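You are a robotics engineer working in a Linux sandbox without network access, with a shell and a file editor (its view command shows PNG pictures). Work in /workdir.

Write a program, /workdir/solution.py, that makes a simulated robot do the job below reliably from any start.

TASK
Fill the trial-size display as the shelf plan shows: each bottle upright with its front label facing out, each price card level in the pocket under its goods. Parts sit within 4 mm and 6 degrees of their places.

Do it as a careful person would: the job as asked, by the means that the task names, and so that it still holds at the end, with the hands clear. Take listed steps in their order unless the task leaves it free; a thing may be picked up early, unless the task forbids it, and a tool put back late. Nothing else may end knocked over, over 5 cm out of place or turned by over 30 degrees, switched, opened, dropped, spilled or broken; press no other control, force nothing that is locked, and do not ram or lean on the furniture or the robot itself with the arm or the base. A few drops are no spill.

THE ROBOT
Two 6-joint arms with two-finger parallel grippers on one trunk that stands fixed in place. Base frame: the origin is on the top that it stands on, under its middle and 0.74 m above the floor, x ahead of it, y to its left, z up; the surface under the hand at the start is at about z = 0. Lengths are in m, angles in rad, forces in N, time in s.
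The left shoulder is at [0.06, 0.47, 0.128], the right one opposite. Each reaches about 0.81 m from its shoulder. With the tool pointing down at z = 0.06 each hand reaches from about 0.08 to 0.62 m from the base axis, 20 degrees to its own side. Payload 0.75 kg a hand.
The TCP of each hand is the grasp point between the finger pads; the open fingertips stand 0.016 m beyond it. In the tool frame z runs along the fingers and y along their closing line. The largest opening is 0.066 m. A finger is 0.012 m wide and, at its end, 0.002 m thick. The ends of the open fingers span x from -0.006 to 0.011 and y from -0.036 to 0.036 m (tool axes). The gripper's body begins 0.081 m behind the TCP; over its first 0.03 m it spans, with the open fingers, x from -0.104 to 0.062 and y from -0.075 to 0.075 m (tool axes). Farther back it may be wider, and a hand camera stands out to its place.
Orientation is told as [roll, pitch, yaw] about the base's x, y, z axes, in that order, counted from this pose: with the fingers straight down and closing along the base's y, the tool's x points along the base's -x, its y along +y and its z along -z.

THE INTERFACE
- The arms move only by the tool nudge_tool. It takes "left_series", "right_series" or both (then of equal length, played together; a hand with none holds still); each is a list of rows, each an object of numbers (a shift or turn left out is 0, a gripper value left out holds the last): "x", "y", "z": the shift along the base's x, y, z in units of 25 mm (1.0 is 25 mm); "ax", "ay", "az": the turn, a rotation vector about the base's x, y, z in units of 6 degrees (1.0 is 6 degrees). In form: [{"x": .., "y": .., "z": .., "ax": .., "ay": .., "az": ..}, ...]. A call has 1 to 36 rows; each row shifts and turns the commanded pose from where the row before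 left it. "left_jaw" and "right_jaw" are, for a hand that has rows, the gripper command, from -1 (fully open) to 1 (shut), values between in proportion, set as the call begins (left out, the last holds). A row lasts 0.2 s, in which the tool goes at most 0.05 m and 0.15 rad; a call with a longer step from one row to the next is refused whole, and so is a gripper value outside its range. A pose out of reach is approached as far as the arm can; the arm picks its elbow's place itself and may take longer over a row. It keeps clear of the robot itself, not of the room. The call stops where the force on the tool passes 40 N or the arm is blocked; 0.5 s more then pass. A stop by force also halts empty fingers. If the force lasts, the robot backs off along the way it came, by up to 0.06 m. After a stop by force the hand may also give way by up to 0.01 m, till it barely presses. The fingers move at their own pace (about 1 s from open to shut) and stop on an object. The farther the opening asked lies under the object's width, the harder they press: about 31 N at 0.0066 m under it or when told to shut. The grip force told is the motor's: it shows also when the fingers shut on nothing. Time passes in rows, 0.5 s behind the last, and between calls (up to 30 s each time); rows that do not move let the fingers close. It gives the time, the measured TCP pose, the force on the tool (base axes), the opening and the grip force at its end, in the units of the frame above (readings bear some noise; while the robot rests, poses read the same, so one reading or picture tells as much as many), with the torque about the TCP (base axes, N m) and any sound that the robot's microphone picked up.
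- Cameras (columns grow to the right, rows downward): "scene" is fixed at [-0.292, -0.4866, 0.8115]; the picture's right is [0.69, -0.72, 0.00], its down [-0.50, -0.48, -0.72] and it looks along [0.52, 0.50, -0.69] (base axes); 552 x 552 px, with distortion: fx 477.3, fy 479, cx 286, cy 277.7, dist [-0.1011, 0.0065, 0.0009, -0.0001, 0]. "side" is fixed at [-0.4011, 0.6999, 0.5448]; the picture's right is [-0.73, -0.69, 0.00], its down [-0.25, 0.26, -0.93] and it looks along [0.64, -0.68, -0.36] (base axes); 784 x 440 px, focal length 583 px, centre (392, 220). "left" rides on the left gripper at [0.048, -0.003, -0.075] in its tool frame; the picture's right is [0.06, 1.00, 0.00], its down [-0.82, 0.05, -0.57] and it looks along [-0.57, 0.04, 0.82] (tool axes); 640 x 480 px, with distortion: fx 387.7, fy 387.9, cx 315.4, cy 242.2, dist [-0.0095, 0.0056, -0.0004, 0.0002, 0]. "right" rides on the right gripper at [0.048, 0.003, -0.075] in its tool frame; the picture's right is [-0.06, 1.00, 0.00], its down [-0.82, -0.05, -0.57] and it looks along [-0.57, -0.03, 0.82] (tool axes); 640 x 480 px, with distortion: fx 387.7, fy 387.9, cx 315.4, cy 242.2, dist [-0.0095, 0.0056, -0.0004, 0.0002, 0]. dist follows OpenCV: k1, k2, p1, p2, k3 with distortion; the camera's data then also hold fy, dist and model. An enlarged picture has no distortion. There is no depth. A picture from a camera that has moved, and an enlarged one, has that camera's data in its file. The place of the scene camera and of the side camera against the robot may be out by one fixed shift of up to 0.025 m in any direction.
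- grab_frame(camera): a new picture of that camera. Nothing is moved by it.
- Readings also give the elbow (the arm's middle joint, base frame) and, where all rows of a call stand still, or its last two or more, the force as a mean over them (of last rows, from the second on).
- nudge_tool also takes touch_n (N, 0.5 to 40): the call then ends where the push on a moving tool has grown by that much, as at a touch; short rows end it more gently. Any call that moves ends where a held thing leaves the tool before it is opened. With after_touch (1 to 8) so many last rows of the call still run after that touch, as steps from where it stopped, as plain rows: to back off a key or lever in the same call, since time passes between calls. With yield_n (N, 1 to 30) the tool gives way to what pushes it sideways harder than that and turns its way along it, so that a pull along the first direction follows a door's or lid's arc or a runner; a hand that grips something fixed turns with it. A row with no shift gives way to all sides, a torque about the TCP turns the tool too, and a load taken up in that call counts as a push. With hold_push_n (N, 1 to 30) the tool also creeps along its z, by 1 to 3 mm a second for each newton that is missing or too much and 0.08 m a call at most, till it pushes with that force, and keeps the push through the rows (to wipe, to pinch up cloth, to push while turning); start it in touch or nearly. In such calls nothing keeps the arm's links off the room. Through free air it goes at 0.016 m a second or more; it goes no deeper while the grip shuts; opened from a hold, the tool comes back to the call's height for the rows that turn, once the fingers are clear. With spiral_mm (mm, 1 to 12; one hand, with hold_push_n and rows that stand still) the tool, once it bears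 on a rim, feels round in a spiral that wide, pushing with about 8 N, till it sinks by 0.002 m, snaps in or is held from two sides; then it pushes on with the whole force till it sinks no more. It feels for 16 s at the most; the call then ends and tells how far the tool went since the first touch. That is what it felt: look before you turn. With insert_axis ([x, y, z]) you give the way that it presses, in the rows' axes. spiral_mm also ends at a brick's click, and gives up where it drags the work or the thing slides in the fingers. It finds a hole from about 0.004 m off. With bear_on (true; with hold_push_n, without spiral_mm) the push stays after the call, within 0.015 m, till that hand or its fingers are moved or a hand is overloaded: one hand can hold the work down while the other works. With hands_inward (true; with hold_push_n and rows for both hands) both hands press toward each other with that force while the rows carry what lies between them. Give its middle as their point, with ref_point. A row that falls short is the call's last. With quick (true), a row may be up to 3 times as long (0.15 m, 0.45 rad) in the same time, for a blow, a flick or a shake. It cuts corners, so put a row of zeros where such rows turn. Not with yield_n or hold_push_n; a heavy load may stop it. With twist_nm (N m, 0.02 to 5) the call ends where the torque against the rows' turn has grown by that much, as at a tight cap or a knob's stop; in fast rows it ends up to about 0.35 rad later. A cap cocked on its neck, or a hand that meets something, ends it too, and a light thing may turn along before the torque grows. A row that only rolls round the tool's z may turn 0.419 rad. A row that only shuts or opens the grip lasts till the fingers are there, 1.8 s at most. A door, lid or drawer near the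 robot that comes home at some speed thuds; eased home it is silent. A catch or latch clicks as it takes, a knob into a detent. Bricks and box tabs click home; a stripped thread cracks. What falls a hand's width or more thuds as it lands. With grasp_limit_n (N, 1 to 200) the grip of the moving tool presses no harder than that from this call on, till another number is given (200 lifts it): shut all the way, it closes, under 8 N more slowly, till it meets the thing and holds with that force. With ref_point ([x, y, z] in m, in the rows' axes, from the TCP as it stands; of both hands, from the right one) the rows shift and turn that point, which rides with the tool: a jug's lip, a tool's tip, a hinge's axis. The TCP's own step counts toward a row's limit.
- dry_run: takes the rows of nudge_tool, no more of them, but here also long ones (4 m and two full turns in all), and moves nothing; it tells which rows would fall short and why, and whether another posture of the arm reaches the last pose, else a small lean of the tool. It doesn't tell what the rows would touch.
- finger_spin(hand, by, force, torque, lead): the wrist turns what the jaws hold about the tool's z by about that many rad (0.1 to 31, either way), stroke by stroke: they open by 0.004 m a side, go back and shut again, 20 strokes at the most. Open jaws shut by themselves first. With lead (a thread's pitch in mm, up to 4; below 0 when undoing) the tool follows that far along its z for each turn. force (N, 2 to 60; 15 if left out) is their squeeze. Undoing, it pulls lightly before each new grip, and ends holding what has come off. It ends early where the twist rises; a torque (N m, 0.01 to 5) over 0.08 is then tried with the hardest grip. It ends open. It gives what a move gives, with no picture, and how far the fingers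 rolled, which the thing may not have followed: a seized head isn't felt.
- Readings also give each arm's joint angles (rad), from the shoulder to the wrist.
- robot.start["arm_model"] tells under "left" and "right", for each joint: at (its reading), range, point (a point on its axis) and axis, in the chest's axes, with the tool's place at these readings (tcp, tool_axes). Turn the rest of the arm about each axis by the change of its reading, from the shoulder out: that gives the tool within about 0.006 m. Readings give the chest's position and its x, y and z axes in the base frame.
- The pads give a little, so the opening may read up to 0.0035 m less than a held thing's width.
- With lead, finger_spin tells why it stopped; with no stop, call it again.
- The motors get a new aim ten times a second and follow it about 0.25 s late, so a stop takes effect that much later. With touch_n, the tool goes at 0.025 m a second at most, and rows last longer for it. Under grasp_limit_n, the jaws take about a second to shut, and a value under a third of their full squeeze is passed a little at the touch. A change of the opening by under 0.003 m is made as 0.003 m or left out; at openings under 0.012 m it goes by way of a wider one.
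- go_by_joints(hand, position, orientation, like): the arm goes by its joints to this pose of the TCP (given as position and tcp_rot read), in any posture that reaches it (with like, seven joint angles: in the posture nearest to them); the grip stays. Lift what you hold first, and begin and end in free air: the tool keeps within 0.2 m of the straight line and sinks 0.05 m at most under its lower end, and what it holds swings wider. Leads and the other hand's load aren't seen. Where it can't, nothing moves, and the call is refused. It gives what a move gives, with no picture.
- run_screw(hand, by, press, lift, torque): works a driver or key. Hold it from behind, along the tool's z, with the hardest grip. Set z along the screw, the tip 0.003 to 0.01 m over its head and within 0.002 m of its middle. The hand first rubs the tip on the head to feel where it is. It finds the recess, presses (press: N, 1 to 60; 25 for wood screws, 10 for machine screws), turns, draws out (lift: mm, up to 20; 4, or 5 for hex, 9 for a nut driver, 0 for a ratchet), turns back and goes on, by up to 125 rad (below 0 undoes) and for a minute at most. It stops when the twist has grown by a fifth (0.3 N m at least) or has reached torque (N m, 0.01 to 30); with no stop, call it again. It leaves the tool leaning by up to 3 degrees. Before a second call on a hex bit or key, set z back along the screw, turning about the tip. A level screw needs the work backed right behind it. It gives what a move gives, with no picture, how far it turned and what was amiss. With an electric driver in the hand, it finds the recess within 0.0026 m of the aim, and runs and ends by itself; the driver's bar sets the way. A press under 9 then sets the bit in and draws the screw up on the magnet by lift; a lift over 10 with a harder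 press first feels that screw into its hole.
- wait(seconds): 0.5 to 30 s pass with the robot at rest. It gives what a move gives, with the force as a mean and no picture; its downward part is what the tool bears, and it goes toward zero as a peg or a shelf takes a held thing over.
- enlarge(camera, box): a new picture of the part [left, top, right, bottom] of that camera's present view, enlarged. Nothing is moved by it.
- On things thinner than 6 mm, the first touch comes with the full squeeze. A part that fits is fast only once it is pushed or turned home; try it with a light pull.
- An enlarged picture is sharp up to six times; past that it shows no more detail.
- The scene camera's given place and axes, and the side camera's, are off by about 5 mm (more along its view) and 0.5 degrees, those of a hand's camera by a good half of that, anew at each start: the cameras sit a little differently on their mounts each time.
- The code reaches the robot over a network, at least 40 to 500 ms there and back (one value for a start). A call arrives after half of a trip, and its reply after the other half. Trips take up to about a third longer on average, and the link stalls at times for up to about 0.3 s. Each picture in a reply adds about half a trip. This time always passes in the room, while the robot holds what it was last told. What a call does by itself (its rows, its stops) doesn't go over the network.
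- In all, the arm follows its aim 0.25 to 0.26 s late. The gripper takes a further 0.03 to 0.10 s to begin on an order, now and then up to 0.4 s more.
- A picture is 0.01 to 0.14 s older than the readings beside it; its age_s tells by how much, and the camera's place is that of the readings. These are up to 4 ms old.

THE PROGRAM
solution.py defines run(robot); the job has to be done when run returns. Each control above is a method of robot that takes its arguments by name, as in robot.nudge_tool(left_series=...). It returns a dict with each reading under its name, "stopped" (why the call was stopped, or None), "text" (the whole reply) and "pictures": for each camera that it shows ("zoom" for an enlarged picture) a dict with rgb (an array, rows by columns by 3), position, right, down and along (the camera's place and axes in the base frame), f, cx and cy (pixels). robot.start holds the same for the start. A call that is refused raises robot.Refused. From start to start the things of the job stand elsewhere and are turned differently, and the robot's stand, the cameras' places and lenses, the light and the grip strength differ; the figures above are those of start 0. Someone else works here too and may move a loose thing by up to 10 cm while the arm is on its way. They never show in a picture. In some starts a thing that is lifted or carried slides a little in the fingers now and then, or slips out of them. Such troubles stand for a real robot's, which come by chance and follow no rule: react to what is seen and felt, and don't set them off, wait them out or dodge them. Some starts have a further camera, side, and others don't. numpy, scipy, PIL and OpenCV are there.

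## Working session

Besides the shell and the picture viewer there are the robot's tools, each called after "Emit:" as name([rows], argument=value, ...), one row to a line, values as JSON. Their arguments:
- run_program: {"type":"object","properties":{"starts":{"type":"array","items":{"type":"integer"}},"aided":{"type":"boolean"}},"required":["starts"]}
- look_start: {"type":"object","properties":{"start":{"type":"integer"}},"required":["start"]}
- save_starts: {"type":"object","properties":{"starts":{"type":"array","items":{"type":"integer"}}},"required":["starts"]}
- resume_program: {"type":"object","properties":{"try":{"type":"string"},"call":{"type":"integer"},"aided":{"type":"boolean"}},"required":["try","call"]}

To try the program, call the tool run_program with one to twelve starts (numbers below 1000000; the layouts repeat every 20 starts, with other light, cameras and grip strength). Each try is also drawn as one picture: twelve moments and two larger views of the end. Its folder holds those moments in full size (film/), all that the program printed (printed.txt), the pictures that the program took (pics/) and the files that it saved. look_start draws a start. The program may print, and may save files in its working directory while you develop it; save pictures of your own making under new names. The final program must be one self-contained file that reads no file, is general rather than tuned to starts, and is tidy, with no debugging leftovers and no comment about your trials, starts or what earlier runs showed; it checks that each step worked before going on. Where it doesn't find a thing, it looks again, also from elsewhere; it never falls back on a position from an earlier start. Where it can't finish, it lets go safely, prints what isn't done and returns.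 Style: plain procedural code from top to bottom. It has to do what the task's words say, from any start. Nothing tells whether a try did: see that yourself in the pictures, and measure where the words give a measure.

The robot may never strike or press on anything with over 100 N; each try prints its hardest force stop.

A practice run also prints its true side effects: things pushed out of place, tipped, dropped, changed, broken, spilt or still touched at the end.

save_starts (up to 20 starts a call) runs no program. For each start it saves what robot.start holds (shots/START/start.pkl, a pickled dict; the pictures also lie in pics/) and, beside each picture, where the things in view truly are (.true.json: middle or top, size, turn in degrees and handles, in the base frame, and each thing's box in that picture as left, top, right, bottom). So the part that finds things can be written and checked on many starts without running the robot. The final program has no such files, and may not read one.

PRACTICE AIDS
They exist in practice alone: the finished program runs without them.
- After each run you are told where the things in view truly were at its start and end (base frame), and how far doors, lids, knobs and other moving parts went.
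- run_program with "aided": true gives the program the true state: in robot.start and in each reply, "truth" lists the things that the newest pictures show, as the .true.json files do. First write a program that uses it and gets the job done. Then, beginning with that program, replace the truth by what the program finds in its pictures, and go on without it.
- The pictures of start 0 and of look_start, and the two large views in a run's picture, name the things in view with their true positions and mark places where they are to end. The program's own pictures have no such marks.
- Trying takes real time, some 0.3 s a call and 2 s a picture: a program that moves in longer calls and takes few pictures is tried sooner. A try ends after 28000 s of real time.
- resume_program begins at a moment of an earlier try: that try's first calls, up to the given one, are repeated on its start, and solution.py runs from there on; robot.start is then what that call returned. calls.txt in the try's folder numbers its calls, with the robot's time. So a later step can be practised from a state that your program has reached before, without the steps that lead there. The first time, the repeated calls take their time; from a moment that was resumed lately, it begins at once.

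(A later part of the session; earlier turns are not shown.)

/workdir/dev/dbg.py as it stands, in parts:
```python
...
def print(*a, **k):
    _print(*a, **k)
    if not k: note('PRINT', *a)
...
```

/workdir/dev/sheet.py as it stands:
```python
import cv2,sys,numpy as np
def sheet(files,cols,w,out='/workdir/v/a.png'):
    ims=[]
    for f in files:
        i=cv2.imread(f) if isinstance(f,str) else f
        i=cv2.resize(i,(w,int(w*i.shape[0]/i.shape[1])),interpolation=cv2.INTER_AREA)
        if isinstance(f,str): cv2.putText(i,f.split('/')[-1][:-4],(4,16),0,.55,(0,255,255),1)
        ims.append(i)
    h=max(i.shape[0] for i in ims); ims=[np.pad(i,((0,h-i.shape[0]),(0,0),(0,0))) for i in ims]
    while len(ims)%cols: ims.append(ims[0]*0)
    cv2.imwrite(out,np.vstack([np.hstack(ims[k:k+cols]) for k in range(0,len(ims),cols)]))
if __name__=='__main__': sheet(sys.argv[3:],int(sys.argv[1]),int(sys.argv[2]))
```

Emit:
run_program(starts=[245,251,256,257,240,243,247,249,253,254,258,259])

```text
start 245: the program ran to its end; ended at 2150 s after 1163 calls; force stops 0; side effects: none; picture: runs/036_start245/film.png
truly, at the start (base frame, m): trial floor cleaner bottle middle [0.266, -0.212, 0.073], turned -68.0 degrees; trial floor cleaner bottle middle [0.382, 0.424, 0.073], turned -113.0 degrees; trial floor cleaner price card middle [0.202, 0.084, 0.031], turned -90.0 degrees; trial disinfectant bottle middle [0.223, 0.352, 0.023], turned 18.0 degrees; trial disinfectant bottle middle [0.481, -0.186, 0.066], turned 179.0 degrees; trial disinfectant price card middle [0.202, 0.268, 0.031], turned -90.0 degrees; trial toilet cleaner bottle middle [0.391, -0.091, 0.075], turned -109.0 degrees; trial toilet cleaner bottle middle [0.284, 0.387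, 0.075], turned -91.0 degrees; trial toilet cleaner price card middle [0.202, -0.008, 0.031], turned -90.0 degrees; trial bathroom cleaner bottle middle [0.322, -0.11, 0.073], turned -6.0 degrees; trial bathroom cleaner bottle middle [0.47, 0.42, 0.073], turned -14.0 degrees; trial bathroom cleaner price card middle [0.202, 0.176, 0.031], turned -90.0 degrees; lime tester bottle middle [0.38, -0.305, 0.046], turned -110.0 degrees; lavender tester bottle middle [0.3, -0.305, 0.046], turned -78.0 degrees; shelf plan middle [0.571, 0.138, 0.133], turned -80.0 degrees; sandal tester bottle middle [0.22, -0.305, 0.046], turned -82.0 degrees
truly, at the end (base frame, m): trial floor cleaner bottle middle [0.33, 0.264, 0.115], turned -90.0 degrees; trial floor cleaner bottle middle [0.398, 0.265, 0.145], turned -90.0 degrees; trial floor cleaner price card middle [0.28, 0.265, 0.038], turned -90.0 degrees; trial disinfectant bottle middle [0.397, 0.175, 0.138], turned -90.0 degrees; trial disinfectant bottle middle [0.329, 0.175, 0.108], turned -90.0 degrees; trial disinfectant price card middle [0.281, 0.174, 0.038], turned -90.0 degrees; trial toilet cleaner bottle middle [0.329, 0.085, 0.117], turned -90.0 degrees; trial toilet cleaner bottle middle [0.397, 0.085, 0.147], turned -91.0 degrees; trial toilet cleaner price card middle [0.281, 0.085, 0.038], turned -90.0 degrees; trial bathroom cleaner bottle middle [0.329, -0.004, 0.115], turned -89.0 degrees; trial bathroom cleaner bottle middle [0.398, -0.005, 0.145], turned -90.0 degrees; trial bathroom cleaner price card middle [0.281, -0.006, 0.038], turned -90.0 degrees; tester card middle [0.201, -0.56, 0.033], turned -90.0 degrees; green spray cap middle [0.235, -0.38, 0.013], turned -90.0 degrees; sandal tester bottle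 middle [0.22, -0.305, 0.046], turned -82.0 degrees; orange spray cap middle [0.295, -0.38, 0.013], turned -90.0 degrees
pick: the right arm stopped: stopped in row 9 (right hand): the held thing left the tool; the commanded pose is now the measured one
Recovering from a mishap with the bathroom cleaner bottle.

start 251: the program ran to its end; ended at 2734 s after 1401 calls; force stops 0; side effects: none; picture: runs/036_start251/film.png
truly, at the start (base frame, m): trial floor cleaner bottle middle [0.202, -0.206, 0.073], turned 10.0 degrees; trial floor cleaner bottle middle [0.373, 0.388, 0.073], turned 95.0 degrees; trial floor cleaner price card middle [0.202, 0.034, 0.031], turned -90.0 degrees; trial disinfectant bottle middle [0.252, 0.302, 0.066], turned 174.0 degrees; trial disinfectant bottle middle [0.485, -0.206, 0.066], turned 176.0 degrees; trial disinfectant price card middle [0.202, 0.218, 0.031], turned -90.0 degrees; trial toilet cleaner bottle middle [0.373, -0.21, 0.075], turned -104.0 degrees; trial toilet cleaner bottle middle [0.308, 0.388, 0.075], turned -74.0 degrees; trial toilet cleaner price card middle [0.202, -0.058, 0.031], turned -90.0 degrees; trial bathroom cleaner bottle middle [0.294, -0.218, 0.073], turned 85.0 degrees; trial bathroom cleaner bottle middle [0.499, 0.389, 0.073], turned -121.0 degrees; trial bathroom cleaner price card middle [0.202, 0.126, 0.031], turned -90.0 degrees; shelf plan middle [0.565, 0.08, 0.133], turned -90.0 degrees; lavender tester bottle middle [0.3, -0.355, 0.046], turned -78.0 degrees; sandal tester bottle middle [0.22, -0.355, 0.046], turned -82.0 degrees; lime tester bottle middle [0.38, -0.355, 0.046], turned -110.0 degrees
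truly, at the end (base frame, m): trial floor cleaner bottle middle [0.329, 0.215, 0.115], turned -89.0 degrees; trial floor cleaner bottle middle [0.397, 0.215, 0.145], turned -90.0 degrees; trial floor cleaner price card middle [0.281, 0.215, 0.038], turned -90.0 degrees; trial disinfectant bottle middle [0.398, 0.124, 0.138], turned -90.0 degrees; trial disinfectant bottle middle [0.329, 0.127, 0.108], turned -90.0 degrees; trial disinfectant price card middle [0.28, 0.125, 0.038], turned -90.0 degrees; trial toilet cleaner bottle middle [0.331, 0.036, 0.117], turned -91.0 degrees; trial toilet cleaner bottle middle [0.398, 0.035, 0.147], turned -91.0 degrees; trial toilet cleaner price card middle [0.281, 0.035, 0.038], turned -90.0 degrees; trial bathroom cleaner bottle middle [0.397, -0.054, 0.145], turned -90.0 degrees; trial bathroom cleaner bottle middle [0.329, -0.055, 0.115], turned -90.0 degrees; trial bathroom cleaner price card middle [0.281, -0.055, 0.038], turned -90.0 degrees; tester card middle [0.201, -0.61, 0.033], turned -90.0 degrees; green spray cap middle [0.235, -0.43, 0.013], turned -90.0 degrees; sandal tester bottle middle [0.22, -0.355, 0.046], turned -82.0 degrees; orange spray cap middle [0.295, -0.43, 0.013], turned -90.0 degrees
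deliver: the left arm stopped: stopped in row 10 (left hand): the held thing left the tool; the commanded pose is now the measured one
Recovering from a mishap with the floor cleaner bottle.
pick: the left arm stopped: out of reach
Recovering from a mishap with the floor cleaner bottle.
pick: the left arm stopped: out of reach
Recovering from a mishap with the floor cleaner bottle.
park: the left arm stopped: out of reach
look_closer: the left arm stopped: out of reach
look_closer: the left arm stopped: out of reach
look_closer: the left arm stopped: out of reach
pick: the left arm stopped: out of reach
Recovering from a mishap with the floor cleaner bottle.
park: the left arm stopped: out of reach
look_closer: the left arm stopped: out of reach
look_closer: the left arm stopped: out of reach
look_closer: the left arm stopped: out of reach
look_closer: the left arm stopped: out of reach
park: the left arm stopped: out of reach
shove: the left arm stopped: out of reach
Recovering from a mishap with the floor cleaner bottle.
park: the left arm stopped: out of reach
look_closer: the left arm stopped: out of reach
look_closer: the left arm stopped: out of reach
look_closer: the left arm stopped: out of reach
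look_closer: the left arm stopped: out of reach
park: the left arm stopped: out of reach
shove: the left arm stopped: out of reach
Recovering from a mishap with the floor cleaner bottle.
park: the left arm stopped: out of reach
look_closer: the left arm stopped: stopped in row 32 (left hand): the held thing left the tool; the commanded pose is now the measured one

start 256: the program ran to its end; ended at 1574 s after 910 calls; force stops 0; side effects: none; picture: runs/036_start256/film.png
truly, at the start (base frame, m): trial floor cleaner bottle middle [0.127, -0.253, 0.073], turned -41.0 degrees; trial floor cleaner bottle middle [0.38, 0.245, 0.073], turned 75.0 degrees; trial floor cleaner price card middle [0.202, -0.066, 0.031], turned -90.0 degrees; trial disinfectant bottle middle [0.109, 0.161, 0.066], turned 42.0 degrees; trial disinfectant bottle middle [0.522, -0.294, 0.066], turned -156.0 degrees; trial disinfectant price card middle [0.202, 0.118, 0.031], turned -90.0 degrees; trial toilet cleaner bottle middle [0.369, -0.278, 0.075], turned -136.0 degrees; trial toilet cleaner bottle middle [0.295, 0.231, 0.075], turned 33.0 degrees; trial toilet cleaner price card middle [0.202, -0.158, 0.031], turned -90.0 degrees; trial bathroom cleaner bottle middle [0.256, -0.305, 0.073], turned 45.0 degrees; trial bathroom cleaner bottle middle [0.502, 0.28, 0.073], turned -136.0 degrees; trial bathroom cleaner price card middle [0.202, 0.026, 0.031], turned -90.0 degrees; lavender tester bottle middle [0.3, -0.455, 0.046], turned -78.0 degrees; sandal tester bottle middle [0.22, -0.455, 0.046], turned -82.0 degrees; lime tester bottle middle [0.38, -0.455, 0.046], turned -110.0 degrees; orange spray cap middle [0.295, -0.53, 0.013], turned -90.0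 degrees
truly, at the end (base frame, m): trial floor cleaner bottle middle [0.33, 0.116, 0.115], turned -89.0 degrees; trial floor cleaner bottle middle [0.398, 0.114, 0.145], turned -90.0 degrees; trial floor cleaner price card middle [0.28, 0.115, 0.038], turned -90.0 degrees; trial disinfectant bottle middle [0.398, 0.025, 0.138], turned -89.0 degrees; trial disinfectant bottle middle [0.329, 0.026, 0.108], turned -89.0 degrees; trial disinfectant price card middle [0.28, 0.025, 0.038], turned -90.0 degrees; trial toilet cleaner bottle middle [0.398, -0.064, 0.147], turned -90.0 degrees; trial toilet cleaner bottle middle [0.329, -0.065, 0.117], turned -90.0 degrees; trial toilet cleaner price card middle [0.281, -0.064, 0.038], turned -90.0 degrees; trial bathroom cleaner bottle middle [0.399, -0.154, 0.145], turned -90.0 degrees; trial bathroom cleaner bottle middle [0.329, -0.155, 0.115], turned -90.0 degrees; trial bathroom cleaner price card middle [0.281, -0.155, 0.038], turned -90.0 degrees; sandal tester bottle middle [0.22, -0.455, 0.046], turned -82.0 degrees; green spray cap middle [0.235, -0.53, 0.013], turned -90.0 degrees; lavender tester bottle middle [0.3, -0.455, 0.046], turned -78.0 degrees; orange spray cap middle [0.295, -0.53, 0.013], turned -90.0 degrees

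start 257: the program ran to its end; ended at 2027 s after 1005 calls; force stops 0; side effects: none; picture: runs/036_start257/film.png
truly, at the start (base frame, m): trial floor cleaner bottle middle [0.145, -0.008, 0.073], turned -59.0 degrees; trial floor cleaner bottle middle [0.389, 0.417, 0.073], turned -126.0 degrees; trial floor cleaner price card middle [0.202, 0.134, 0.031], turned -90.0 degrees; trial disinfectant bottle middle [0.23, 0.439, 0.023], turned 151.0 degrees; trial disinfectant bottle middle [0.541, -0.087, 0.066], turned 97.0 degrees; trial disinfectant price card middle [0.202, 0.318, 0.031], turned -90.0 degrees; trial toilet cleaner bottle middle [0.37, -0.131, 0.075], turned -106.0 degrees; trial toilet cleaner bottle middle [0.307, 0.452, 0.075], turned 100.0 degrees; trial toilet cleaner price card middle [0.202, 0.042, 0.031], turned -90.0 degrees; trial bathroom cleaner bottle middle [0.278, -0.041, 0.073], turned 103.0 degrees; trial bathroom cleaner bottle middle [0.499, 0.476, 0.073], turned -136.0 degrees; trial bathroom cleaner price card middle [0.202, 0.226, 0.031], turned -90.0 degrees; shelf plan middle [0.56, 0.184, 0.133], turned -95.0 degrees; tester leaflet middle [0.534, -0.51, 0.133], turned -90.0 degrees; orange spray cap middle [0.295, -0.33, 0.013], turned -90.0 degrees; purple spray cap middle [0.355, -0.33, 0.013], turned -90.0 degrees
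truly, at the end (base frame, m): trial floor cleaner bottle middle [0.33, 0.315, 0.115], turned -90.0 degrees; trial floor cleaner bottle middle [0.398, 0.314, 0.145], turned -90.0 degrees; trial floor cleaner price card middle [0.281, 0.315, 0.038], turned -90.0 degrees; trial disinfectant bottle middle [0.397, 0.224, 0.138], turned -91.0 degrees; trial disinfectant bottle middle [0.329, 0.224, 0.108], turned -90.0 degrees; trial disinfectant price card middle [0.281, 0.224, 0.038], turned -90.0 degrees; trial toilet cleaner bottle middle [0.33, 0.134, 0.117], turned -90.0 degrees; trial toilet cleaner bottle middle [0.397, 0.134, 0.147], turned -90.0 degrees; trial toilet cleaner price card middle [0.281, 0.134, 0.038], turned -90.0 degrees; trial bathroom cleaner bottle middle [0.33, 0.045, 0.115], turned -89.0 degrees; trial bathroom cleaner bottle middle [0.398, 0.046, 0.145], turned -90.0 degrees; trial bathroom cleaner price card middle [0.281, 0.045, 0.038], turned -90.0 degrees; tester card middle [0.201, -0.51, 0.033], turned -90.0 degrees; green spray cap middle [0.235, -0.33, 0.013], turned -90.0 degrees; sandal tester bottle middle [0.22, -0.255, 0.046], turned -82.0 degrees; orange spray cap middle [0.295, -0.33, 0.013], turned -90.0 degrees
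pick: the disinfectant bottle is not to be seen where it was
Recovering from a mishap with the disinfectant bottle.

start 240: the program ran to its end; ended at 1996 s after 1125 calls; force stops 0; side effects: none; picture: runs/036_start240/film.png
truly, at the start (base frame, m): trial floor cleaner bottle middle [0.073, -0.242, 0.073], turned 119.0 degrees; trial floor cleaner bottle middle [0.37, 0.285, 0.073], turned 94.0 degrees; trial floor cleaner price card middle [0.202, -0.066, 0.031], turned -90.0 degrees; trial disinfectant bottle middle [0.191, 0.272, 0.066], turned 12.0 degrees; trial disinfectant bottle middle [0.458, -0.311, 0.066], turned 177.0 degrees; trial disinfectant price card middle [0.202, 0.118, 0.031], turned -90.0 degrees; trial toilet cleaner bottle middle [0.369, -0.335, 0.075], turned -107.0 degrees; trial toilet cleaner bottle middle [0.3, 0.245, 0.075], turned -74.0 degrees; trial toilet cleaner price card middle [0.202, -0.158, 0.031], turned -90.0 degrees; trial bathroom cleaner bottle middle [0.238, -0.175, 0.073], turned 91.0 degrees; trial bathroom cleaner bottle middle [0.471, 0.286, 0.073], turned -152.0 degrees; trial bathroom cleaner price card middle [0.202, 0.026, 0.031], turned -90.0 degrees; lime tester bottle middle [0.38, -0.455, 0.046], turned -110.0 degrees; lavender tester bottle middle [0.3, -0.455, 0.046], turned -78.0 degrees; sandal tester bottle middle [0.22, -0.455, 0.046], turned -82.0 degrees; purple spray cap middle [0.355, -0.53, 0.013], turned -90.0 degrees
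truly, at the end (base frame, m): trial floor cleaner bottle middle [0.331, 0.115, 0.115], turned -90.0 degrees; trial floor cleaner bottle middle [0.397, 0.114, 0.145], turned -90.0 degrees; trial floor cleaner price card middle [0.28, 0.114, 0.038], turned -90.0 degrees; trial disinfectant bottle middle [0.397, 0.026, 0.138], turned -90.0 degrees; trial disinfectant bottle middle [0.329, 0.025, 0.108], turned -90.0 degrees; trial disinfectant price card middle [0.28, 0.025, 0.038], turned -90.0 degrees; trial toilet cleaner bottle middle [0.399, -0.064, 0.147], turned -90.0 degrees; trial toilet cleaner bottle middle [0.33, -0.064, 0.117], turned -90.0 degrees; trial toilet cleaner price card middle [0.28, -0.065, 0.038], turned -90.0 degrees; trial bathroom cleaner bottle middle [0.399, -0.155, 0.145], turned -89.0 degrees; trial bathroom cleaner bottle middle [0.33, -0.155, 0.115], turned -90.0 degrees; trial bathroom cleaner price card middle [0.281, -0.155, 0.038], turned -90.0 degrees; sandal tester bottle middle [0.22, -0.455, 0.046], turned -82.0 degrees; green spray cap middle [0.235, -0.53, 0.013], turned -90.0 degrees; lavender tester bottle middle [0.3, -0.455, 0.046], turned -78.0 degrees; orange spray cap middle [0.295, -0.53, 0.013], turned -90.0 degrees

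start 243: the program ran to its end; ended at 1841 s after 969 calls; force stops 0; side effects: none; picture: runs/036_start243/film.png
truly, at the start (base frame, m): trial floor cleaner bottle middle [0.21, -0.209, 0.073], turned -57.0 degrees; trial floor cleaner bottle middle [0.386, 0.381, 0.073], turned 141.0 degrees; trial floor cleaner price card middle [0.202, 0.034, 0.031], turned -90.0 degrees; trial disinfectant bottle middle [0.078, 0.223, 0.066], turned 68.0 degrees; trial disinfectant bottle middle [0.498, -0.204, 0.066], turned 174.0 degrees; trial disinfectant price card middle [0.202, 0.218, 0.031], turned -90.0 degrees; trial toilet cleaner bottle middle [0.368, -0.222, 0.075], turned -134.0 degrees; trial toilet cleaner bottle middle [0.283, 0.34, 0.075], turned -95.0 degrees; trial toilet cleaner price card middle [0.202, -0.058, 0.031], turned -90.0 degrees; trial bathroom cleaner bottle middle [0.246, -0.114, 0.073], turned 74.0 degrees; trial bathroom cleaner bottle middle [0.471, 0.371, 0.073], turned -157.0 degrees; trial bathroom cleaner price card middle [0.202, 0.126, 0.031], turned -90.0 degrees; shelf plan middle [0.569, 0.086, 0.133], turned -90.0 degrees; lavender tester bottle middle [0.3, -0.355, 0.046], turned -78.0 degrees; lime tester bottle middle [0.38, -0.355, 0.046], turned -110.0 degrees; sandal tester bottle middle [0.22, -0.355, 0.046], turned -82.0 degrees
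truly, at the end (base frame, m): trial floor cleaner bottle middle [0.329, 0.214, 0.115], turned -91.0 degrees; trial floor cleaner bottle middle [0.397, 0.214, 0.145], turned -90.0 degrees; trial floor cleaner price card middle [0.281, 0.215, 0.038], turned -90.0 degrees; trial disinfectant bottle middle [0.398, 0.124, 0.138], turned -91.0 degrees; trial disinfectant bottle middle [0.329, 0.126, 0.108], turned -90.0 degrees; trial disinfectant price card middle [0.28, 0.124, 0.038], turned -90.0 degrees; trial toilet cleaner bottle middle [0.331, 0.035, 0.117], turned -90.0 degrees; trial toilet cleaner bottle middle [0.399, 0.035, 0.147], turned -89.0 degrees; trial toilet cleaner price card middle [0.28, 0.034, 0.038], turned -90.0 degrees; trial bathroom cleaner bottle middle [0.398, -0.055, 0.145], turned -89.0 degrees; trial bathroom cleaner bottle middle [0.329, -0.055, 0.115], turned -89.0 degrees; trial bathroom cleaner price card middle [0.28, -0.056, 0.038], turned -89.0 degrees; tester card middle [0.201, -0.61, 0.033], turned -90.0 degrees; sandal tester bottle middle [0.22, -0.355, 0.046], turned -82.0 degrees; green spray cap middle [0.235, -0.43, 0.013], turned -90.0 degrees; orange spray cap middle [0.295, -0.43, 0.013], turned -90.0 degrees

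start 247: the program ran to its end; ended at 2196 s after 1053 calls; force stops 0; side effects: none; picture: runs/036_start247/film.png
truly, at the start (base frame, m): trial floor cleaner bottle middle [0.166, -0.202, 0.073], turned -82.0 degrees; trial floor cleaner bottle middle [0.361, 0.336, 0.073], turned 104.0 degrees; trial floor cleaner price card middle [0.202, 0.034, 0.031], turned -90.0 degrees; trial disinfectant bottle middle [0.251, 0.221, 0.066], turned 42.0 degrees; trial disinfectant bottle middle [0.46, -0.224, 0.066], turned 165.0 degrees; trial disinfectant price card middle [0.202, 0.218, 0.031], turned -90.0 degrees; trial toilet cleaner bottle middle [0.374, -0.206, 0.075], turned -146.0 degrees; trial toilet cleaner bottle middle [0.284, 0.369, 0.075], turned -81.0 degrees; trial toilet cleaner price card middle [0.202, -0.058, 0.031], turned -90.0 degrees; trial bathroom cleaner bottle middle [0.244, -0.192, 0.073], turned 83.0 degrees; trial bathroom cleaner bottle middle [0.485, 0.392, 0.073], turned -154.0 degrees; trial bathroom cleaner price card middle [0.202, 0.126, 0.031], turned -90.0 degrees; lavender tester bottle middle [0.3, -0.355, 0.046], turned -78.0 degrees; lime tester bottle middle [0.38, -0.355, 0.046], turned -110.0 degrees; sandal tester bottle middle [0.22, -0.355, 0.046], turned -82.0 degrees; shelf plan middle [0.596, 0.08, 0.133], turned -94.0 degrees
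truly, at the end (base frame, m): trial floor cleaner bottle middle [0.33, 0.215, 0.115], turned -90.0 degrees; trial floor cleaner bottle middle [0.398, 0.216, 0.145], turned -90.0 degrees; trial floor cleaner price card middle [0.281, 0.216, 0.038], turned -90.0 degrees; trial disinfectant bottle middle [0.397, 0.125, 0.138], turned -90.0 degrees; trial disinfectant bottle middle [0.328, 0.123, 0.108], turned -91.0 degrees; trial disinfectant price card middle [0.281, 0.124, 0.038], turned -90.0 degrees; trial toilet cleaner bottle middle [0.33, 0.036, 0.117], turned -90.0 degrees; trial toilet cleaner bottle middle [0.397, 0.034, 0.147], turned -90.0 degrees; trial toilet cleaner price card middle [0.28, 0.034, 0.038], turned -90.0 degrees; trial bathroom cleaner bottle middle [0.398, -0.054, 0.145], turned -89.0 degrees; trial bathroom cleaner bottle middle [0.33, -0.057, 0.115], turned -89.0 degrees; trial bathroom cleaner price card middle [0.28, -0.055, 0.038], turned -90.0 degrees; tester card middle [0.201, -0.61, 0.033], turned -90.0 degrees; green spray cap middle [0.235, -0.43, 0.013], turned -90.0 degrees; sandal tester bottle middle [0.22, -0.355, 0.046], turned -82.0 degrees; orange spray cap middle [0.295, -0.43, 0.013], turned -90.0 degrees

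start 249: the program ran to its end; ended at 2030 s after 1250 calls; force stops 0; side effects: none; picture: runs/036_start249/film.png
truly, at the start (base frame, m): trial floor cleaner bottle middle [0.153, -0.223, 0.073], turned 18.0 degrees; trial floor cleaner bottle middle [0.372, 0.355, 0.073], turned 72.0 degrees; trial floor cleaner price card middle [0.202, 0.034, 0.031], turned -90.0 degrees; trial disinfectant bottle middle [0.214, 0.391, 0.066], turned 106.0 degrees; trial disinfectant bottle middle [0.499, -0.22, 0.066], turned -163.0 degrees; trial disinfectant price card middle [0.202, 0.218, 0.031], turned -90.0 degrees; trial toilet cleaner bottle middle [0.367, -0.165, 0.075], turned -86.0 degrees; trial toilet cleaner bottle middle [0.302, 0.413, 0.075], turned 80.0 degrees; trial toilet cleaner price card middle [0.202, -0.058, 0.031], turned -90.0 degrees; trial bathroom cleaner bottle middle [0.306, -0.199, 0.073], turned 114.0 degrees; trial bathroom cleaner bottle middle [0.529, 0.373, 0.073], turned -114.0 degrees; trial bathroom cleaner price card middle [0.202, 0.126, 0.031], turned -90.0 degrees; lavender tester bottle middle [0.3, -0.355, 0.046], turned -78.0 degrees; lime tester bottle middle [0.38, -0.355, 0.046], turned -110.0 degrees; sandal tester bottle middle [0.22, -0.355, 0.046], turned -82.0 degrees; orange spray cap middle [0.295, -0.43, 0.013], turned -90.0 degrees
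truly, at the end (base frame, m): trial floor cleaner bottle middle [0.329, 0.214, 0.115], turned -90.0 degrees; trial floor cleaner bottle middle [0.398, 0.214, 0.145], turned -90.0 degrees; trial floor cleaner price card middle [0.28, 0.215, 0.038], turned -90.0 degrees; trial disinfectant bottle middle [0.397, 0.124, 0.138], turned -91.0 degrees; trial disinfectant bottle middle [0.328, 0.126, 0.108], turned -90.0 degrees; trial disinfectant price card middle [0.281, 0.124, 0.038], turned -90.0 degrees; trial toilet cleaner bottle middle [0.329, 0.035, 0.117], turned -89.0 degrees; trial toilet cleaner bottle middle [0.397, 0.035, 0.147], turned -90.0 degrees; trial toilet cleaner price card middle [0.281, 0.034, 0.038], turned -90.0 degrees; trial bathroom cleaner bottle middle [0.397, -0.053, 0.145], turned -90.0 degrees; trial bathroom cleaner bottle middle [0.329, -0.056, 0.115], turned -89.0 degrees; trial bathroom cleaner price card middle [0.28, -0.055, 0.038], turned -90.0 degrees; tester card middle [0.201, -0.61, 0.033], turned -90.0 degrees; sandal tester bottle middle [0.22, -0.355, 0.046], turned -82.0 degrees; green spray cap middle [0.235, -0.43, 0.013], turned -90.0 degrees; orange spray cap middle [0.295, -0.43, 0.013], turned -90.0 degrees

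start 253: the program ran to its end; ended at 1729 s after 960 calls; force stops 0; side effects: none; picture: runs/036_start253/film.png
truly, at the start (base frame, m): trial floor cleaner bottle middle [0.123, -0.158, 0.073], turned -16.0 degrees; trial floor cleaner bottle middle [0.4, 0.349, 0.073], turned 68.0 degrees; trial floor cleaner price card middle [0.202, 0.034, 0.031], turned -90.0 degrees; trial disinfectant bottle middle [0.124, 0.305, 0.066], turned 6.0 degrees; trial disinfectant bottle middle [0.467, -0.197, 0.066], turned 180.0 degrees; trial disinfectant price card middle [0.202, 0.218, 0.031], turned -90.0 degrees; trial toilet cleaner bottle middle [0.375, -0.19, 0.075], turned 131.0 degrees; trial toilet cleaner bottle middle [0.288, 0.355, 0.075], turned 76.0 degrees; trial toilet cleaner price card middle [0.202, -0.058, 0.031], turned -90.0 degrees; trial bathroom cleaner bottle middle [0.278, -0.209, 0.073], turned 63.0 degrees; trial bathroom cleaner bottle middle [0.547, 0.357, 0.073], turned -138.0 degrees; trial bathroom cleaner price card middle [0.202, 0.126, 0.031], turned -90.0 degrees; lavender tester bottle middle [0.3, -0.355, 0.046], turned -78.0 degrees; shelf plan middle [0.603, 0.08, 0.133], turned -90.0 degrees; lime tester bottle middle [0.38, -0.355, 0.046], turned -110.0 degrees; sandal tester bottle middle [0.22, -0.355, 0.046], turned -82.0 degrees
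truly, at the end (base frame, m): trial floor cleaner bottle middle [0.33, 0.215, 0.115], turned -90.0 degrees; trial floor cleaner bottle middle [0.398, 0.214, 0.145], turned -91.0 degrees; trial floor cleaner price card middle [0.28, 0.214, 0.038], turned -90.0 degrees; trial disinfectant bottle middle [0.397, 0.124, 0.138], turned -90.0 degrees; trial disinfectant bottle middle [0.33, 0.124, 0.108], turned -90.0 degrees; trial disinfectant price card middle [0.28, 0.125, 0.038], turned -90.0 degrees; trial toilet cleaner bottle middle [0.33, 0.036, 0.117], turned -90.0 degrees; trial toilet cleaner bottle middle [0.397, 0.033, 0.147], turned -90.0 degrees; trial toilet cleaner price card middle [0.281, 0.034, 0.038], turned -90.0 degrees; trial bathroom cleaner bottle middle [0.398, -0.054, 0.145], turned -91.0 degrees; trial bathroom cleaner bottle middle [0.328, -0.055, 0.115], turned -89.0 degrees; trial bathroom cleaner price card middle [0.28, -0.055, 0.038], turned -90.0 degrees; tester card middle [0.201, -0.61, 0.033], turned -90.0 degrees; sandal tester bottle middle [0.22, -0.355, 0.046], turned -82.0 degrees; green spray cap middle [0.235, -0.43, 0.013], turned -90.0 degrees; orange spray cap middle [0.295, -0.43, 0.013], turned -90.0 degrees

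start 254: the program ran to its end; ended at 1845 s after 1110 calls; force stops 0; side effects: none; picture: runs/036_start254/film.png
truly, at the start (base frame, m): trial floor cleaner bottle middle [0.19, -0.21, 0.073], turned -31.0 degrees; trial floor cleaner bottle middle [0.384, 0.349, 0.073], turned 83.0 degrees; trial floor cleaner price card middle [0.202, 0.034, 0.031], turned -90.0 degrees; trial disinfectant bottle middle [0.11, 0.232, 0.066], turned 98.0 degrees; trial disinfectant bottle middle [0.467, -0.217, 0.066], turned 176.0 degrees; trial disinfectant price card middle [0.202, 0.218, 0.031], turned -90.0 degrees; trial toilet cleaner bottle middle [0.382, -0.198, 0.075], turned 83.0 degrees; trial toilet cleaner bottle middle [0.316, 0.405, 0.075], turned -67.0 degrees; trial toilet cleaner price card middle [0.202, -0.058, 0.031], turned -90.0 degrees; trial bathroom cleaner bottle middle [0.294, -0.202, 0.073], turned 44.0 degrees; trial bathroom cleaner bottle middle [0.47, 0.355, 0.073], turned -105.0 degrees; trial bathroom cleaner price card middle [0.202, 0.126, 0.031], turned -90.0 degrees; shelf plan middle [0.546, 0.08, 0.133], turned -87.0 degrees; lavender tester bottle middle [0.3, -0.355, 0.046], turned -78.0 degrees; lime tester bottle middle [0.38, -0.355, 0.046], turned -110.0 degrees; sandal tester bottle middle [0.22, -0.355, 0.046], turned -82.0 degrees
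truly, at the end (base frame, m): trial floor cleaner bottle middle [0.33, 0.215, 0.115], turned -91.0 degrees; trial floor cleaner bottle middle [0.398, 0.214, 0.145], turned -90.0 degrees; trial floor cleaner price card middle [0.281, 0.216, 0.038], turned -90.0 degrees; trial disinfectant bottle middle [0.397, 0.124, 0.138], turned -91.0 degrees; trial disinfectant bottle middle [0.329, 0.125, 0.108], turned -91.0 degrees; trial disinfectant price card middle [0.28, 0.125, 0.038], turned -90.0 degrees; trial toilet cleaner bottle middle [0.33, 0.035, 0.117], turned -90.0 degrees; trial toilet cleaner bottle middle [0.399, 0.034, 0.147], turned -91.0 degrees; trial toilet cleaner price card middle [0.281, 0.036, 0.038], turned -90.0 degrees; trial bathroom cleaner bottle middle [0.398, -0.055, 0.145], turned -90.0 degrees; trial bathroom cleaner bottle middle [0.329, -0.056, 0.115], turned -90.0 degrees; trial bathroom cleaner price card middle [0.281, -0.055, 0.038], turned -90.0 degrees; tester card middle [0.201, -0.61, 0.033], turned -90.0 degrees; green spray cap middle [0.235, -0.43, 0.013], turned -90.0 degrees; sandal tester bottle middle [0.22, -0.355, 0.046], turned -82.0 degrees; orange spray cap middle [0.295, -0.43, 0.013], turned -90.0 degrees
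deliver: the right arm stopped: stopped in row 7 (right hand): the held thing left the tool; the commanded pose is now the measured one
Recovering from a mishap with the floor cleaner bottle.

start 258: the program ran to its end; ended at 2019 s after 1057 calls; force stops 0; side effects: none; picture: runs/036_start258/film.png
truly, at the start (base frame, m): trial floor cleaner bottle middle [0.103, -0.191, 0.073], turned 10.0 degrees; trial floor cleaner bottle middle [0.358, 0.388, 0.073], turned 90.0 degrees; trial floor cleaner price card middle [0.202, 0.034, 0.031], turned -90.0 degrees; trial disinfectant bottle middle [0.09, 0.305, 0.066], turned 48.0 degrees; trial disinfectant bottle middle [0.468, -0.21, 0.066], turned 122.0 degrees; trial disinfectant price card middle [0.202, 0.218, 0.031], turned -90.0 degrees; trial toilet cleaner bottle middle [0.379, -0.217, 0.075], turned -146.0 degrees; trial toilet cleaner bottle middle [0.287, 0.396, 0.075], turned -83.0 degrees; trial toilet cleaner price card middle [0.202, -0.058, 0.031], turned -90.0 degrees; trial bathroom cleaner bottle middle [0.258, -0.12, 0.073], turned 84.0 degrees; trial bathroom cleaner bottle middle [0.537, 0.341, 0.073], turned -146.0 degrees; trial bathroom cleaner price card middle [0.202, 0.126, 0.031], turned -90.0 degrees; lavender tester bottle middle [0.3, -0.355, 0.046], turned -78.0 degrees; sandal tester bottle middle [0.22, -0.355, 0.046], turned -82.0 degrees; lime tester bottle middle [0.38, -0.355, 0.046], turned -110.0 degrees; shelf plan middle [0.564, 0.07, 0.133], turned -88.0 degrees
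truly, at the end (base frame, m): trial floor cleaner bottle middle [0.33, 0.215, 0.115], turned -90.0 degrees; trial floor cleaner bottle middle [0.397, 0.215, 0.145], turned -91.0 degrees; trial floor cleaner price card middle [0.28, 0.215, 0.038], turned -89.0 degrees; trial disinfectant bottle middle [0.399, 0.125, 0.138], turned -90.0 degrees; trial disinfectant bottle middle [0.329, 0.124, 0.108], turned -90.0 degrees; trial disinfectant price card middle [0.28, 0.125, 0.038], turned -90.0 degrees; trial toilet cleaner bottle middle [0.33, 0.034, 0.117], turned -90.0 degrees; trial toilet cleaner bottle middle [0.398, 0.035, 0.147], turned -91.0 degrees; trial toilet cleaner price card middle [0.28, 0.035, 0.038], turned -90.0 degrees; trial bathroom cleaner bottle middle [0.399, -0.054, 0.145], turned -90.0 degrees; trial bathroom cleaner bottle middle [0.328, -0.056, 0.115], turned -90.0 degrees; trial bathroom cleaner price card middle [0.281, -0.056, 0.038], turned -90.0 degrees; tester card middle [0.201, -0.61, 0.033], turned -90.0 degrees; sandal tester bottle middle [0.22, -0.355, 0.046], turned -82.0 degrees; green spray cap middle [0.235, -0.43, 0.013], turned -90.0 degrees; orange spray cap middle [0.295, -0.43, 0.013], turned -90.0 degrees

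start 259: the program ran to its end; ended at 1748 s after 1043 calls; force stops 0; side effects: none; picture: runs/036_start259/film.png
truly, at the start (base frame, m): trial floor cleaner bottle middle [0.092, -0.112, 0.073], turned -34.0 degrees; trial floor cleaner bottle middle [0.384, 0.361, 0.073], turned 75.0 degrees; trial floor cleaner price card middle [0.202, 0.034, 0.031], turned -90.0 degrees; trial disinfectant bottle middle [0.099, 0.236, 0.066], turned 79.0 degrees; trial disinfectant bottle middle [0.47, -0.202, 0.066], turned -131.0 degrees; trial disinfectant price card middle [0.202, 0.218, 0.031], turned -90.0 degrees; trial toilet cleaner bottle middle [0.366, -0.207, 0.075], turned -108.0 degrees; trial toilet cleaner bottle middle [0.296, 0.329, 0.075], turned 33.0 degrees; trial toilet cleaner price card middle [0.202, -0.058, 0.031], turned -90.0 degrees; trial bathroom cleaner bottle middle [0.18, -0.158, 0.073], turned 110.0 degrees; trial bathroom cleaner bottle middle [0.458, 0.349, 0.073], turned -118.0 degrees; trial bathroom cleaner price card middle [0.202, 0.126, 0.031], turned -90.0 degrees; shelf plan middle [0.592, 0.072, 0.133], turned -85.0 degrees; lavender tester bottle middle [0.3, -0.355, 0.046], turned -78.0 degrees; lime tester bottle middle [0.38, -0.355, 0.046], turned -110.0 degrees; sandal tester bottle middle [0.22, -0.355, 0.046], turned -82.0 degrees
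truly, at the end (base frame, m): trial floor cleaner bottle middle [0.33, 0.215, 0.115], turned -90.0 degrees; trial floor cleaner bottle middle [0.398, 0.214, 0.145], turned -90.0 degrees; trial floor cleaner price card middle [0.28, 0.215, 0.038], turned -90.0 degrees; trial disinfectant bottle middle [0.397, 0.124, 0.138], turned -91.0 degrees; trial disinfectant bottle middle [0.329, 0.124, 0.108], turned -91.0 degrees; trial disinfectant price card middle [0.281, 0.124, 0.038], turned -90.0 degrees; trial toilet cleaner bottle middle [0.331, 0.034, 0.117], turned -90.0 degrees; trial toilet cleaner bottle middle [0.397, 0.034, 0.147], turned -90.0 degrees; trial toilet cleaner price card middle [0.28, 0.035, 0.038], turned -90.0 degrees; trial bathroom cleaner bottle middle [0.397, -0.055, 0.145], turned -90.0 degrees; trial bathroom cleaner bottle middle [0.329, -0.056, 0.115], turned -89.0 degrees; trial bathroom cleaner price card middle [0.281, -0.055, 0.038], turned -90.0 degrees; tester card middle [0.201, -0.61, 0.033], turned -90.0 degrees; sandal tester bottle middle [0.22, -0.355, 0.046], turned -82.0 degrees; green spray cap middle [0.235, -0.43, 0.013], turned -90.0 degrees; orange spray cap middle [0.295, -0.43, 0.013], turned -90.0 degrees
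```

```bash
cd /workdir && cmp solution.py solution_v3.py && cat dev/pp.py && head -c 1500 runs/036_start251/calls.txt && echo && grep -n -i -E "reach|stopped|left the|sound|thud" runs/036_start251/calls.txt | cut -c1-260 | head -50
```

```text
import glob,os,sys
from sheet import sheet
run,a,b=sys.argv[1],float(sys.argv[2]),float(sys.argv[3])
calls=[l.split() for l in open(f'/workdir/runs/{run}/calls.txt')]
calls=[(int(c[0]),float(c[1])) for c in calls if c[3] in('grab_frame','enlarge')]
fs=sorted([f for f in glob.glob(f'/workdir/runs/{run}/pics/*.png') if not os.path.basename(f).startswith('000')],key=lambda f:int(os.path.basename(f).split('_')[0]))
sel=[(c,f) for c,f in zip(calls,fs) if a<c[1]<b][:int(sys.argv[4]) if len(sys.argv)>4 else 24]
print(' '.join('%s@%d/c%d'%(os.path.basename(f)[:-4],c[1],c[0]) for c,f in sel))
sheet([f for c,f in sel],4 if len(sel)<17 else 6,360 if len(sel)<17 else 280)
1 6.5 s nudge_tool
2 11.6 s nudge_tool
3 11.7 s grab_frame
4 12.9 s wait
5 13.1 s grab_frame
6 14.3 s wait
7 14.4 s grab_frame
8 14.7 s grab_frame
9 22.3 s nudge_tool
10 23.5 s wait
11 23.6 s grab_frame
12 29.1 s nudge_tool
13 30.3 s wait
14 30.4 s grab_frame
15 34.4 s nudge_tool
16 39.5 s nudge_tool
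17 40.6 s wait
18 40.8 s grab_frame
19 46.3 s nudge_tool
20 47.5 s wait
21 47.6 s grab_frame
22 52.1 s nudge_tool
23 85.9 s nudge_tool
24 87.1 s wait
25 87.2 s grab_frame
26 101.3 s nudge_tool
27 104.8 s nudge_tool
28 105.9 s wait
29 106.1 s grab_frame
30 112.4 s nudge_tool
31 117.4 s nudge_tool
32 118.5 s wait
33 118.7 s grab_frame
34 122.1 s nudge_tool
35 127.9 s nudge_tool
36 132.2 s nudge_tool
37 136.3 s nudge_tool
38 137.4 s wait
39 137.5 s grab_frame
40 141.3 s nudge_tool
41 147.4 s nudge_tool
42 148.6 s nudge_tool
43 156.6 s nudge_tool
44 157.4 s nudge_tool
45 159.6 s nudge_tool
46 161.8 s nudge_tool
47 162.9 s wait
48 163.1 s grab_frame
49 163.3 s enlarge
50 165.6 s nudge_tool
51 168.2 s nudge_tool
52 170.2 s nudge_tool
53 172.7 s nudge_tool
54 174.7 s nudge_tool
55 176.3 s nudge_tool
56 179.6 s nudge_tool
57 182.0 s nudge_tool
58 185.8 s nudge_tool
59 189.1 s nudge_tool
60 197.1 s nudge_tool
61 198.7 s nudge_tool
62 199.8 s wait
63 199.9 s grab_frame
64 200.2 s enlarge
65 201.3 s wait
66 201.5 s grab_frame
67 204.3 s nudge_tool
68 206.3 s nudge_tool
69 207.5 s wait
70 207.6 s grab_frame
71 207.8 s enlarge
72 209.0 s wait
73 209.2 s grab_frame
74 212.2 s nudge_tool
75 213
```

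View /workdir/runs/036_start251/film.png

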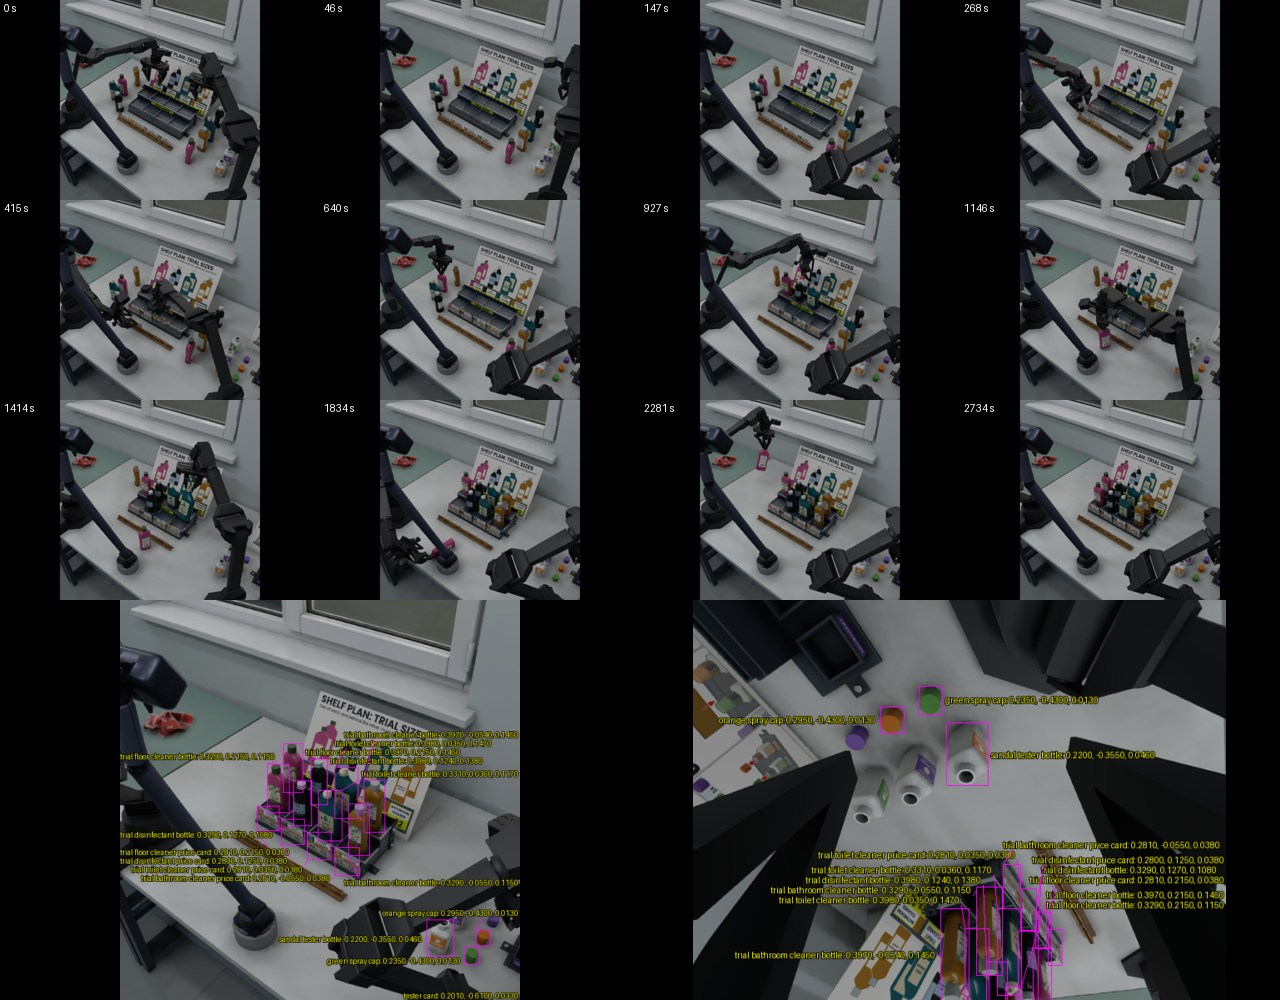

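```bash
cd /workdir/dev && awk '$2>1500 && $2<2300 && $4!="wait"' ../runs/036_start251/calls.txt | awk '{printf "%s@%d%s ", $1,$2,substr($4,1,1)} END{print ""}' | fold -w 220 && python3 - <<'EOF'
import glob,os
from sheet import sheet
run='036_start251'
calls=[l.split() for l in open(f'/workdir/runs/{run}/calls.txt')]
calls=[(int(c[0]),float(c[1])) for c in calls if c[3] in('grab_frame','enlarge')]
fs=sorted([f for f in glob.glob(f'/workdir/runs/{run}/pics/*.png') if not os.path.basename(f).startswith('000')],key=lambda f:int(os.path.basename(f).split('_')[0]))
print(len(calls),len(fs))
print(' '.join('%s@%d'%(os.path.basename(f)[:-4],c[1]) for c,f in zip(calls,fs) if 1500<c[1]<2300))
EOF
```

```text
857@1501n 858@1504n 859@1505n 861@1506g 862@1507e 864@1508g 865@1508e 866@1512n 867@1519n 868@1521n 869@1528n 870@1528e 872@1530g 874@1531g 875@1531g 876@1533n 877@1538n 878@1540n 880@1542g 881@1542e 882@1542e 883@1544n 
884@1547n 885@1549n 886@1551n 887@1553n 888@1555n 889@1558n 890@1561n 891@1565n 892@1569n 893@1572n 894@1575n 895@1580n 896@1584n 898@1585g 899@1585e 901@1586g 902@1589n 903@1591n 904@1594n 905@1596n 906@1598n 907@1600n 
909@1601g 910@1601e 912@1603g 913@1606n 915@1607g 916@1607e 918@1609g 919@1611n 920@1613n 921@1616n 922@1618n 923@1620n 925@1621g 926@1621e 928@1622g 929@1625n 930@1627n 931@1629n 932@1631n 933@1633n 934@1635n 936@1636g 
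937@1637e 939@1638g 940@1641n 942@1642g 943@1642e 945@1644g 946@1646n 947@1649n 948@1651n 949@1653n 951@1654g 952@1654e 954@1656g 955@1659n 956@1666n 957@1669n 958@1674n 959@1674e 961@1675g 963@1677g 964@1677g 965@1679n 
966@1686n 967@1688n 968@1690n 970@1691g 971@1692e 973@1693e 974@1695n 975@1698n 976@1700n 977@1702n 978@1704n 979@1707n 980@1708n 981@1711n 982@1714n 983@1716n 984@1719n 985@1721n 986@1723n 987@1729n 988@1729e 990@1730g 
992@1732g 993@1732g 994@1742n 996@1743g 997@1750n 998@1750e 1000@1752g 1002@1753g 1003@1753g 1004@1757n 1005@1764n 1006@1767n 1007@1770n 1009@1771g 1010@1771e 1011@1771e 1012@1774n 1013@1776n 1014@1779n 1015@1781n 1016@1
784n 1017@1786n 1018@1790n 1019@1797n 1020@1797e 1022@1799g 1024@1800g 1025@1801g 1026@1807n 1028@1808g 1029@1814n 1030@1815e 1032@1816g 1034@1817g 1035@1818g 1036@1822n 1037@1829n 1038@1833n 1040@1834g 1041@1834e 1042@1
834e 1043@1837n 1044@1839n 1045@1841n 1046@1844n 1047@1845n 1048@1845e 1050@1847g 1052@1848g 1053@1848g 1054@1850n 1055@1852n 1056@1854n 1057@1857n 1058@1860n 1059@1864n 1060@1870n 1061@1877n 1063@1878g 1064@1885n 1065@1
885e 1067@1886g 1069@1888g 1070@1888g 1071@1893n 1072@1900n 1073@1902n 1075@1903g 1076@1904e 1077@1904e 1078@1906n 1079@1909n 1080@1911n 1081@1913n 1082@1913e 1084@1914g 1086@1916g 1087@1916g 1088@1918n 1089@1919n 1090@1
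921n 1091@1923n 1092@1924n 1093@1924e 1095@1926g 1097@1927g 1098@1927g 1099@1939n 1100@1940n 1101@1941e 1103@1942g 1105@1943g 1106@1944g 1107@1946n 1108@1947n 1109@1949n 1110@1951n 1111@1952n 1112@1952e 1114@1953g 1116@1
955g 1117@1955g 1118@1967n 1119@1970n 1120@1973n 1121@1975n 1122@1978n 1123@1985n 1124@1989n 1125@1991n 1126@1993n 1127@1996n 1128@2002n 1129@2002e 1131@2003g 1133@2005g 1134@2005g 1135@2013n 1136@2017n 1137@2019n 1139@2
021g 1140@2024n 1141@2030n 1142@2044n 1144@2045e 1145@2051n 1146@2059n 1147@2061n 1149@2063g 1150@2066n 1151@2071n 1152@2090n 1154@2091e 1155@2098n 1156@2098e 1158@2099g 1160@2100g 1161@2101g 1162@2117n 1164@2118g 1165@2
125n 1166@2132n 1168@2134g 1169@2137n 1170@2144n 1171@2160n 1173@2161g 1174@2166n 1175@2171n 1177@2172g 1178@2178n 1179@2194n 1181@2195g 1182@2199n 1183@2205n 1185@2207g 1186@2214n 1187@2232n 1189@2234g 1190@2240n 1191@2
245n 1193@2246g 1194@2250n 1195@2281n 1197@2282g 1198@2286n 1199@2294n 1200@2295n 1202@2297g 
477 477
918_right@1506 919_zoom@1507 921_left@1508 922_zoom@1508 927_zoom@1528 929_right@1530 931_left@1531 932_side@1531 937_left@1542 938_zoom@1542 939_zoom@1542 956_left@1585 957_zoom@1585 959_right@1586 967_left@1601 968_zoom@1601 970_right@1603 973_left@1607 974_zoom@1607 976_right@1609 983_left@1621 984_zoom@1621 986_right@1622 994_left@1636 995_zoom@1637 997_right@1638 1000_left@1642 1001_zoom@1642 1003_right@1644 1010_left@1654 1011_zoom@1654 1013_right@1656 1018_zoom@1674 1020_right@1675 1022_left@1677 1023_side@1677 1029_left@1691 1030_zoom@1692 1032_zoom@1693 1047_zoom@1729 1049_right@1730 1051_left@1732 1052_side@1732 1056_left@1743 1058_zoom@1750 1060_right@1752 1062_left@1753 1063_side@1753 1069_left@1771 1070_zoom@1771 1071_zoom@1771 1080_zoom@1797 1082_right@1799 1084_left@1800 1085_side@1801 1088_left@1808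 1090_zoom@1815 1092_right@1816 1094_left@1817 1095_side@1818 1101_left@1834 1102_zoom@1834 1103_zoom@1834 1109_zoom@1845 1111_right@1847 1113_left@1848 1114_side@1848 1124_right@1878 1126_zoom@1885 1128_right@1886 1130_left@1888 1131_side@1888 1136_left@1903 1137_zoom@1904 1138_zoom@1904 1143_zoom@1913 1145_right@1914 1147_left@1916 1148_side@1916 1154_zoom@1924 1156_right@1926 1158_left@1927 1159_side@1927 1163_zoom@1941 1165_right@1942 1167_left@1943 1168_side@1944 1174_zoom@1952 1176_right@1953 1178_left@1955 1179_side@1955 1191_zoom@2002 1193_right@2003 1195_left@2005 1196_side@2005 1201_left@2021 1207_zoom@2045 1212_left@2063 1217_zoom@2091 1219_zoom@2098 1221_right@2099 1223_left@2100 1224_side@2101 1227_left@2118 1231_right@2134 1237_left@2161 1241_right@2172 1245_left@2195 1249_right@2207 1253_left@2234 1257_right@2246 1262_left@2282 1267_right@2297
```

```bash
cd /workdir/dev && python3 - <<'EOF'
from sheet import sheet
P='/workdir/runs/036_start251/pics/'
names='1018_zoom 1047_zoom 1052_side 1080_zoom 1085_side 1103_zoom 1109_zoom 1114_side 1143_zoom 1148_side 1174_zoom 1179_side 1191_zoom 1196_side 1201_left 1219_zoom 1224_side 1227_left 1237_left 1253_left'.split()
sheet([P+n+'.png' for n in names],5,330)
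EOF
```

```text
(no output)
```

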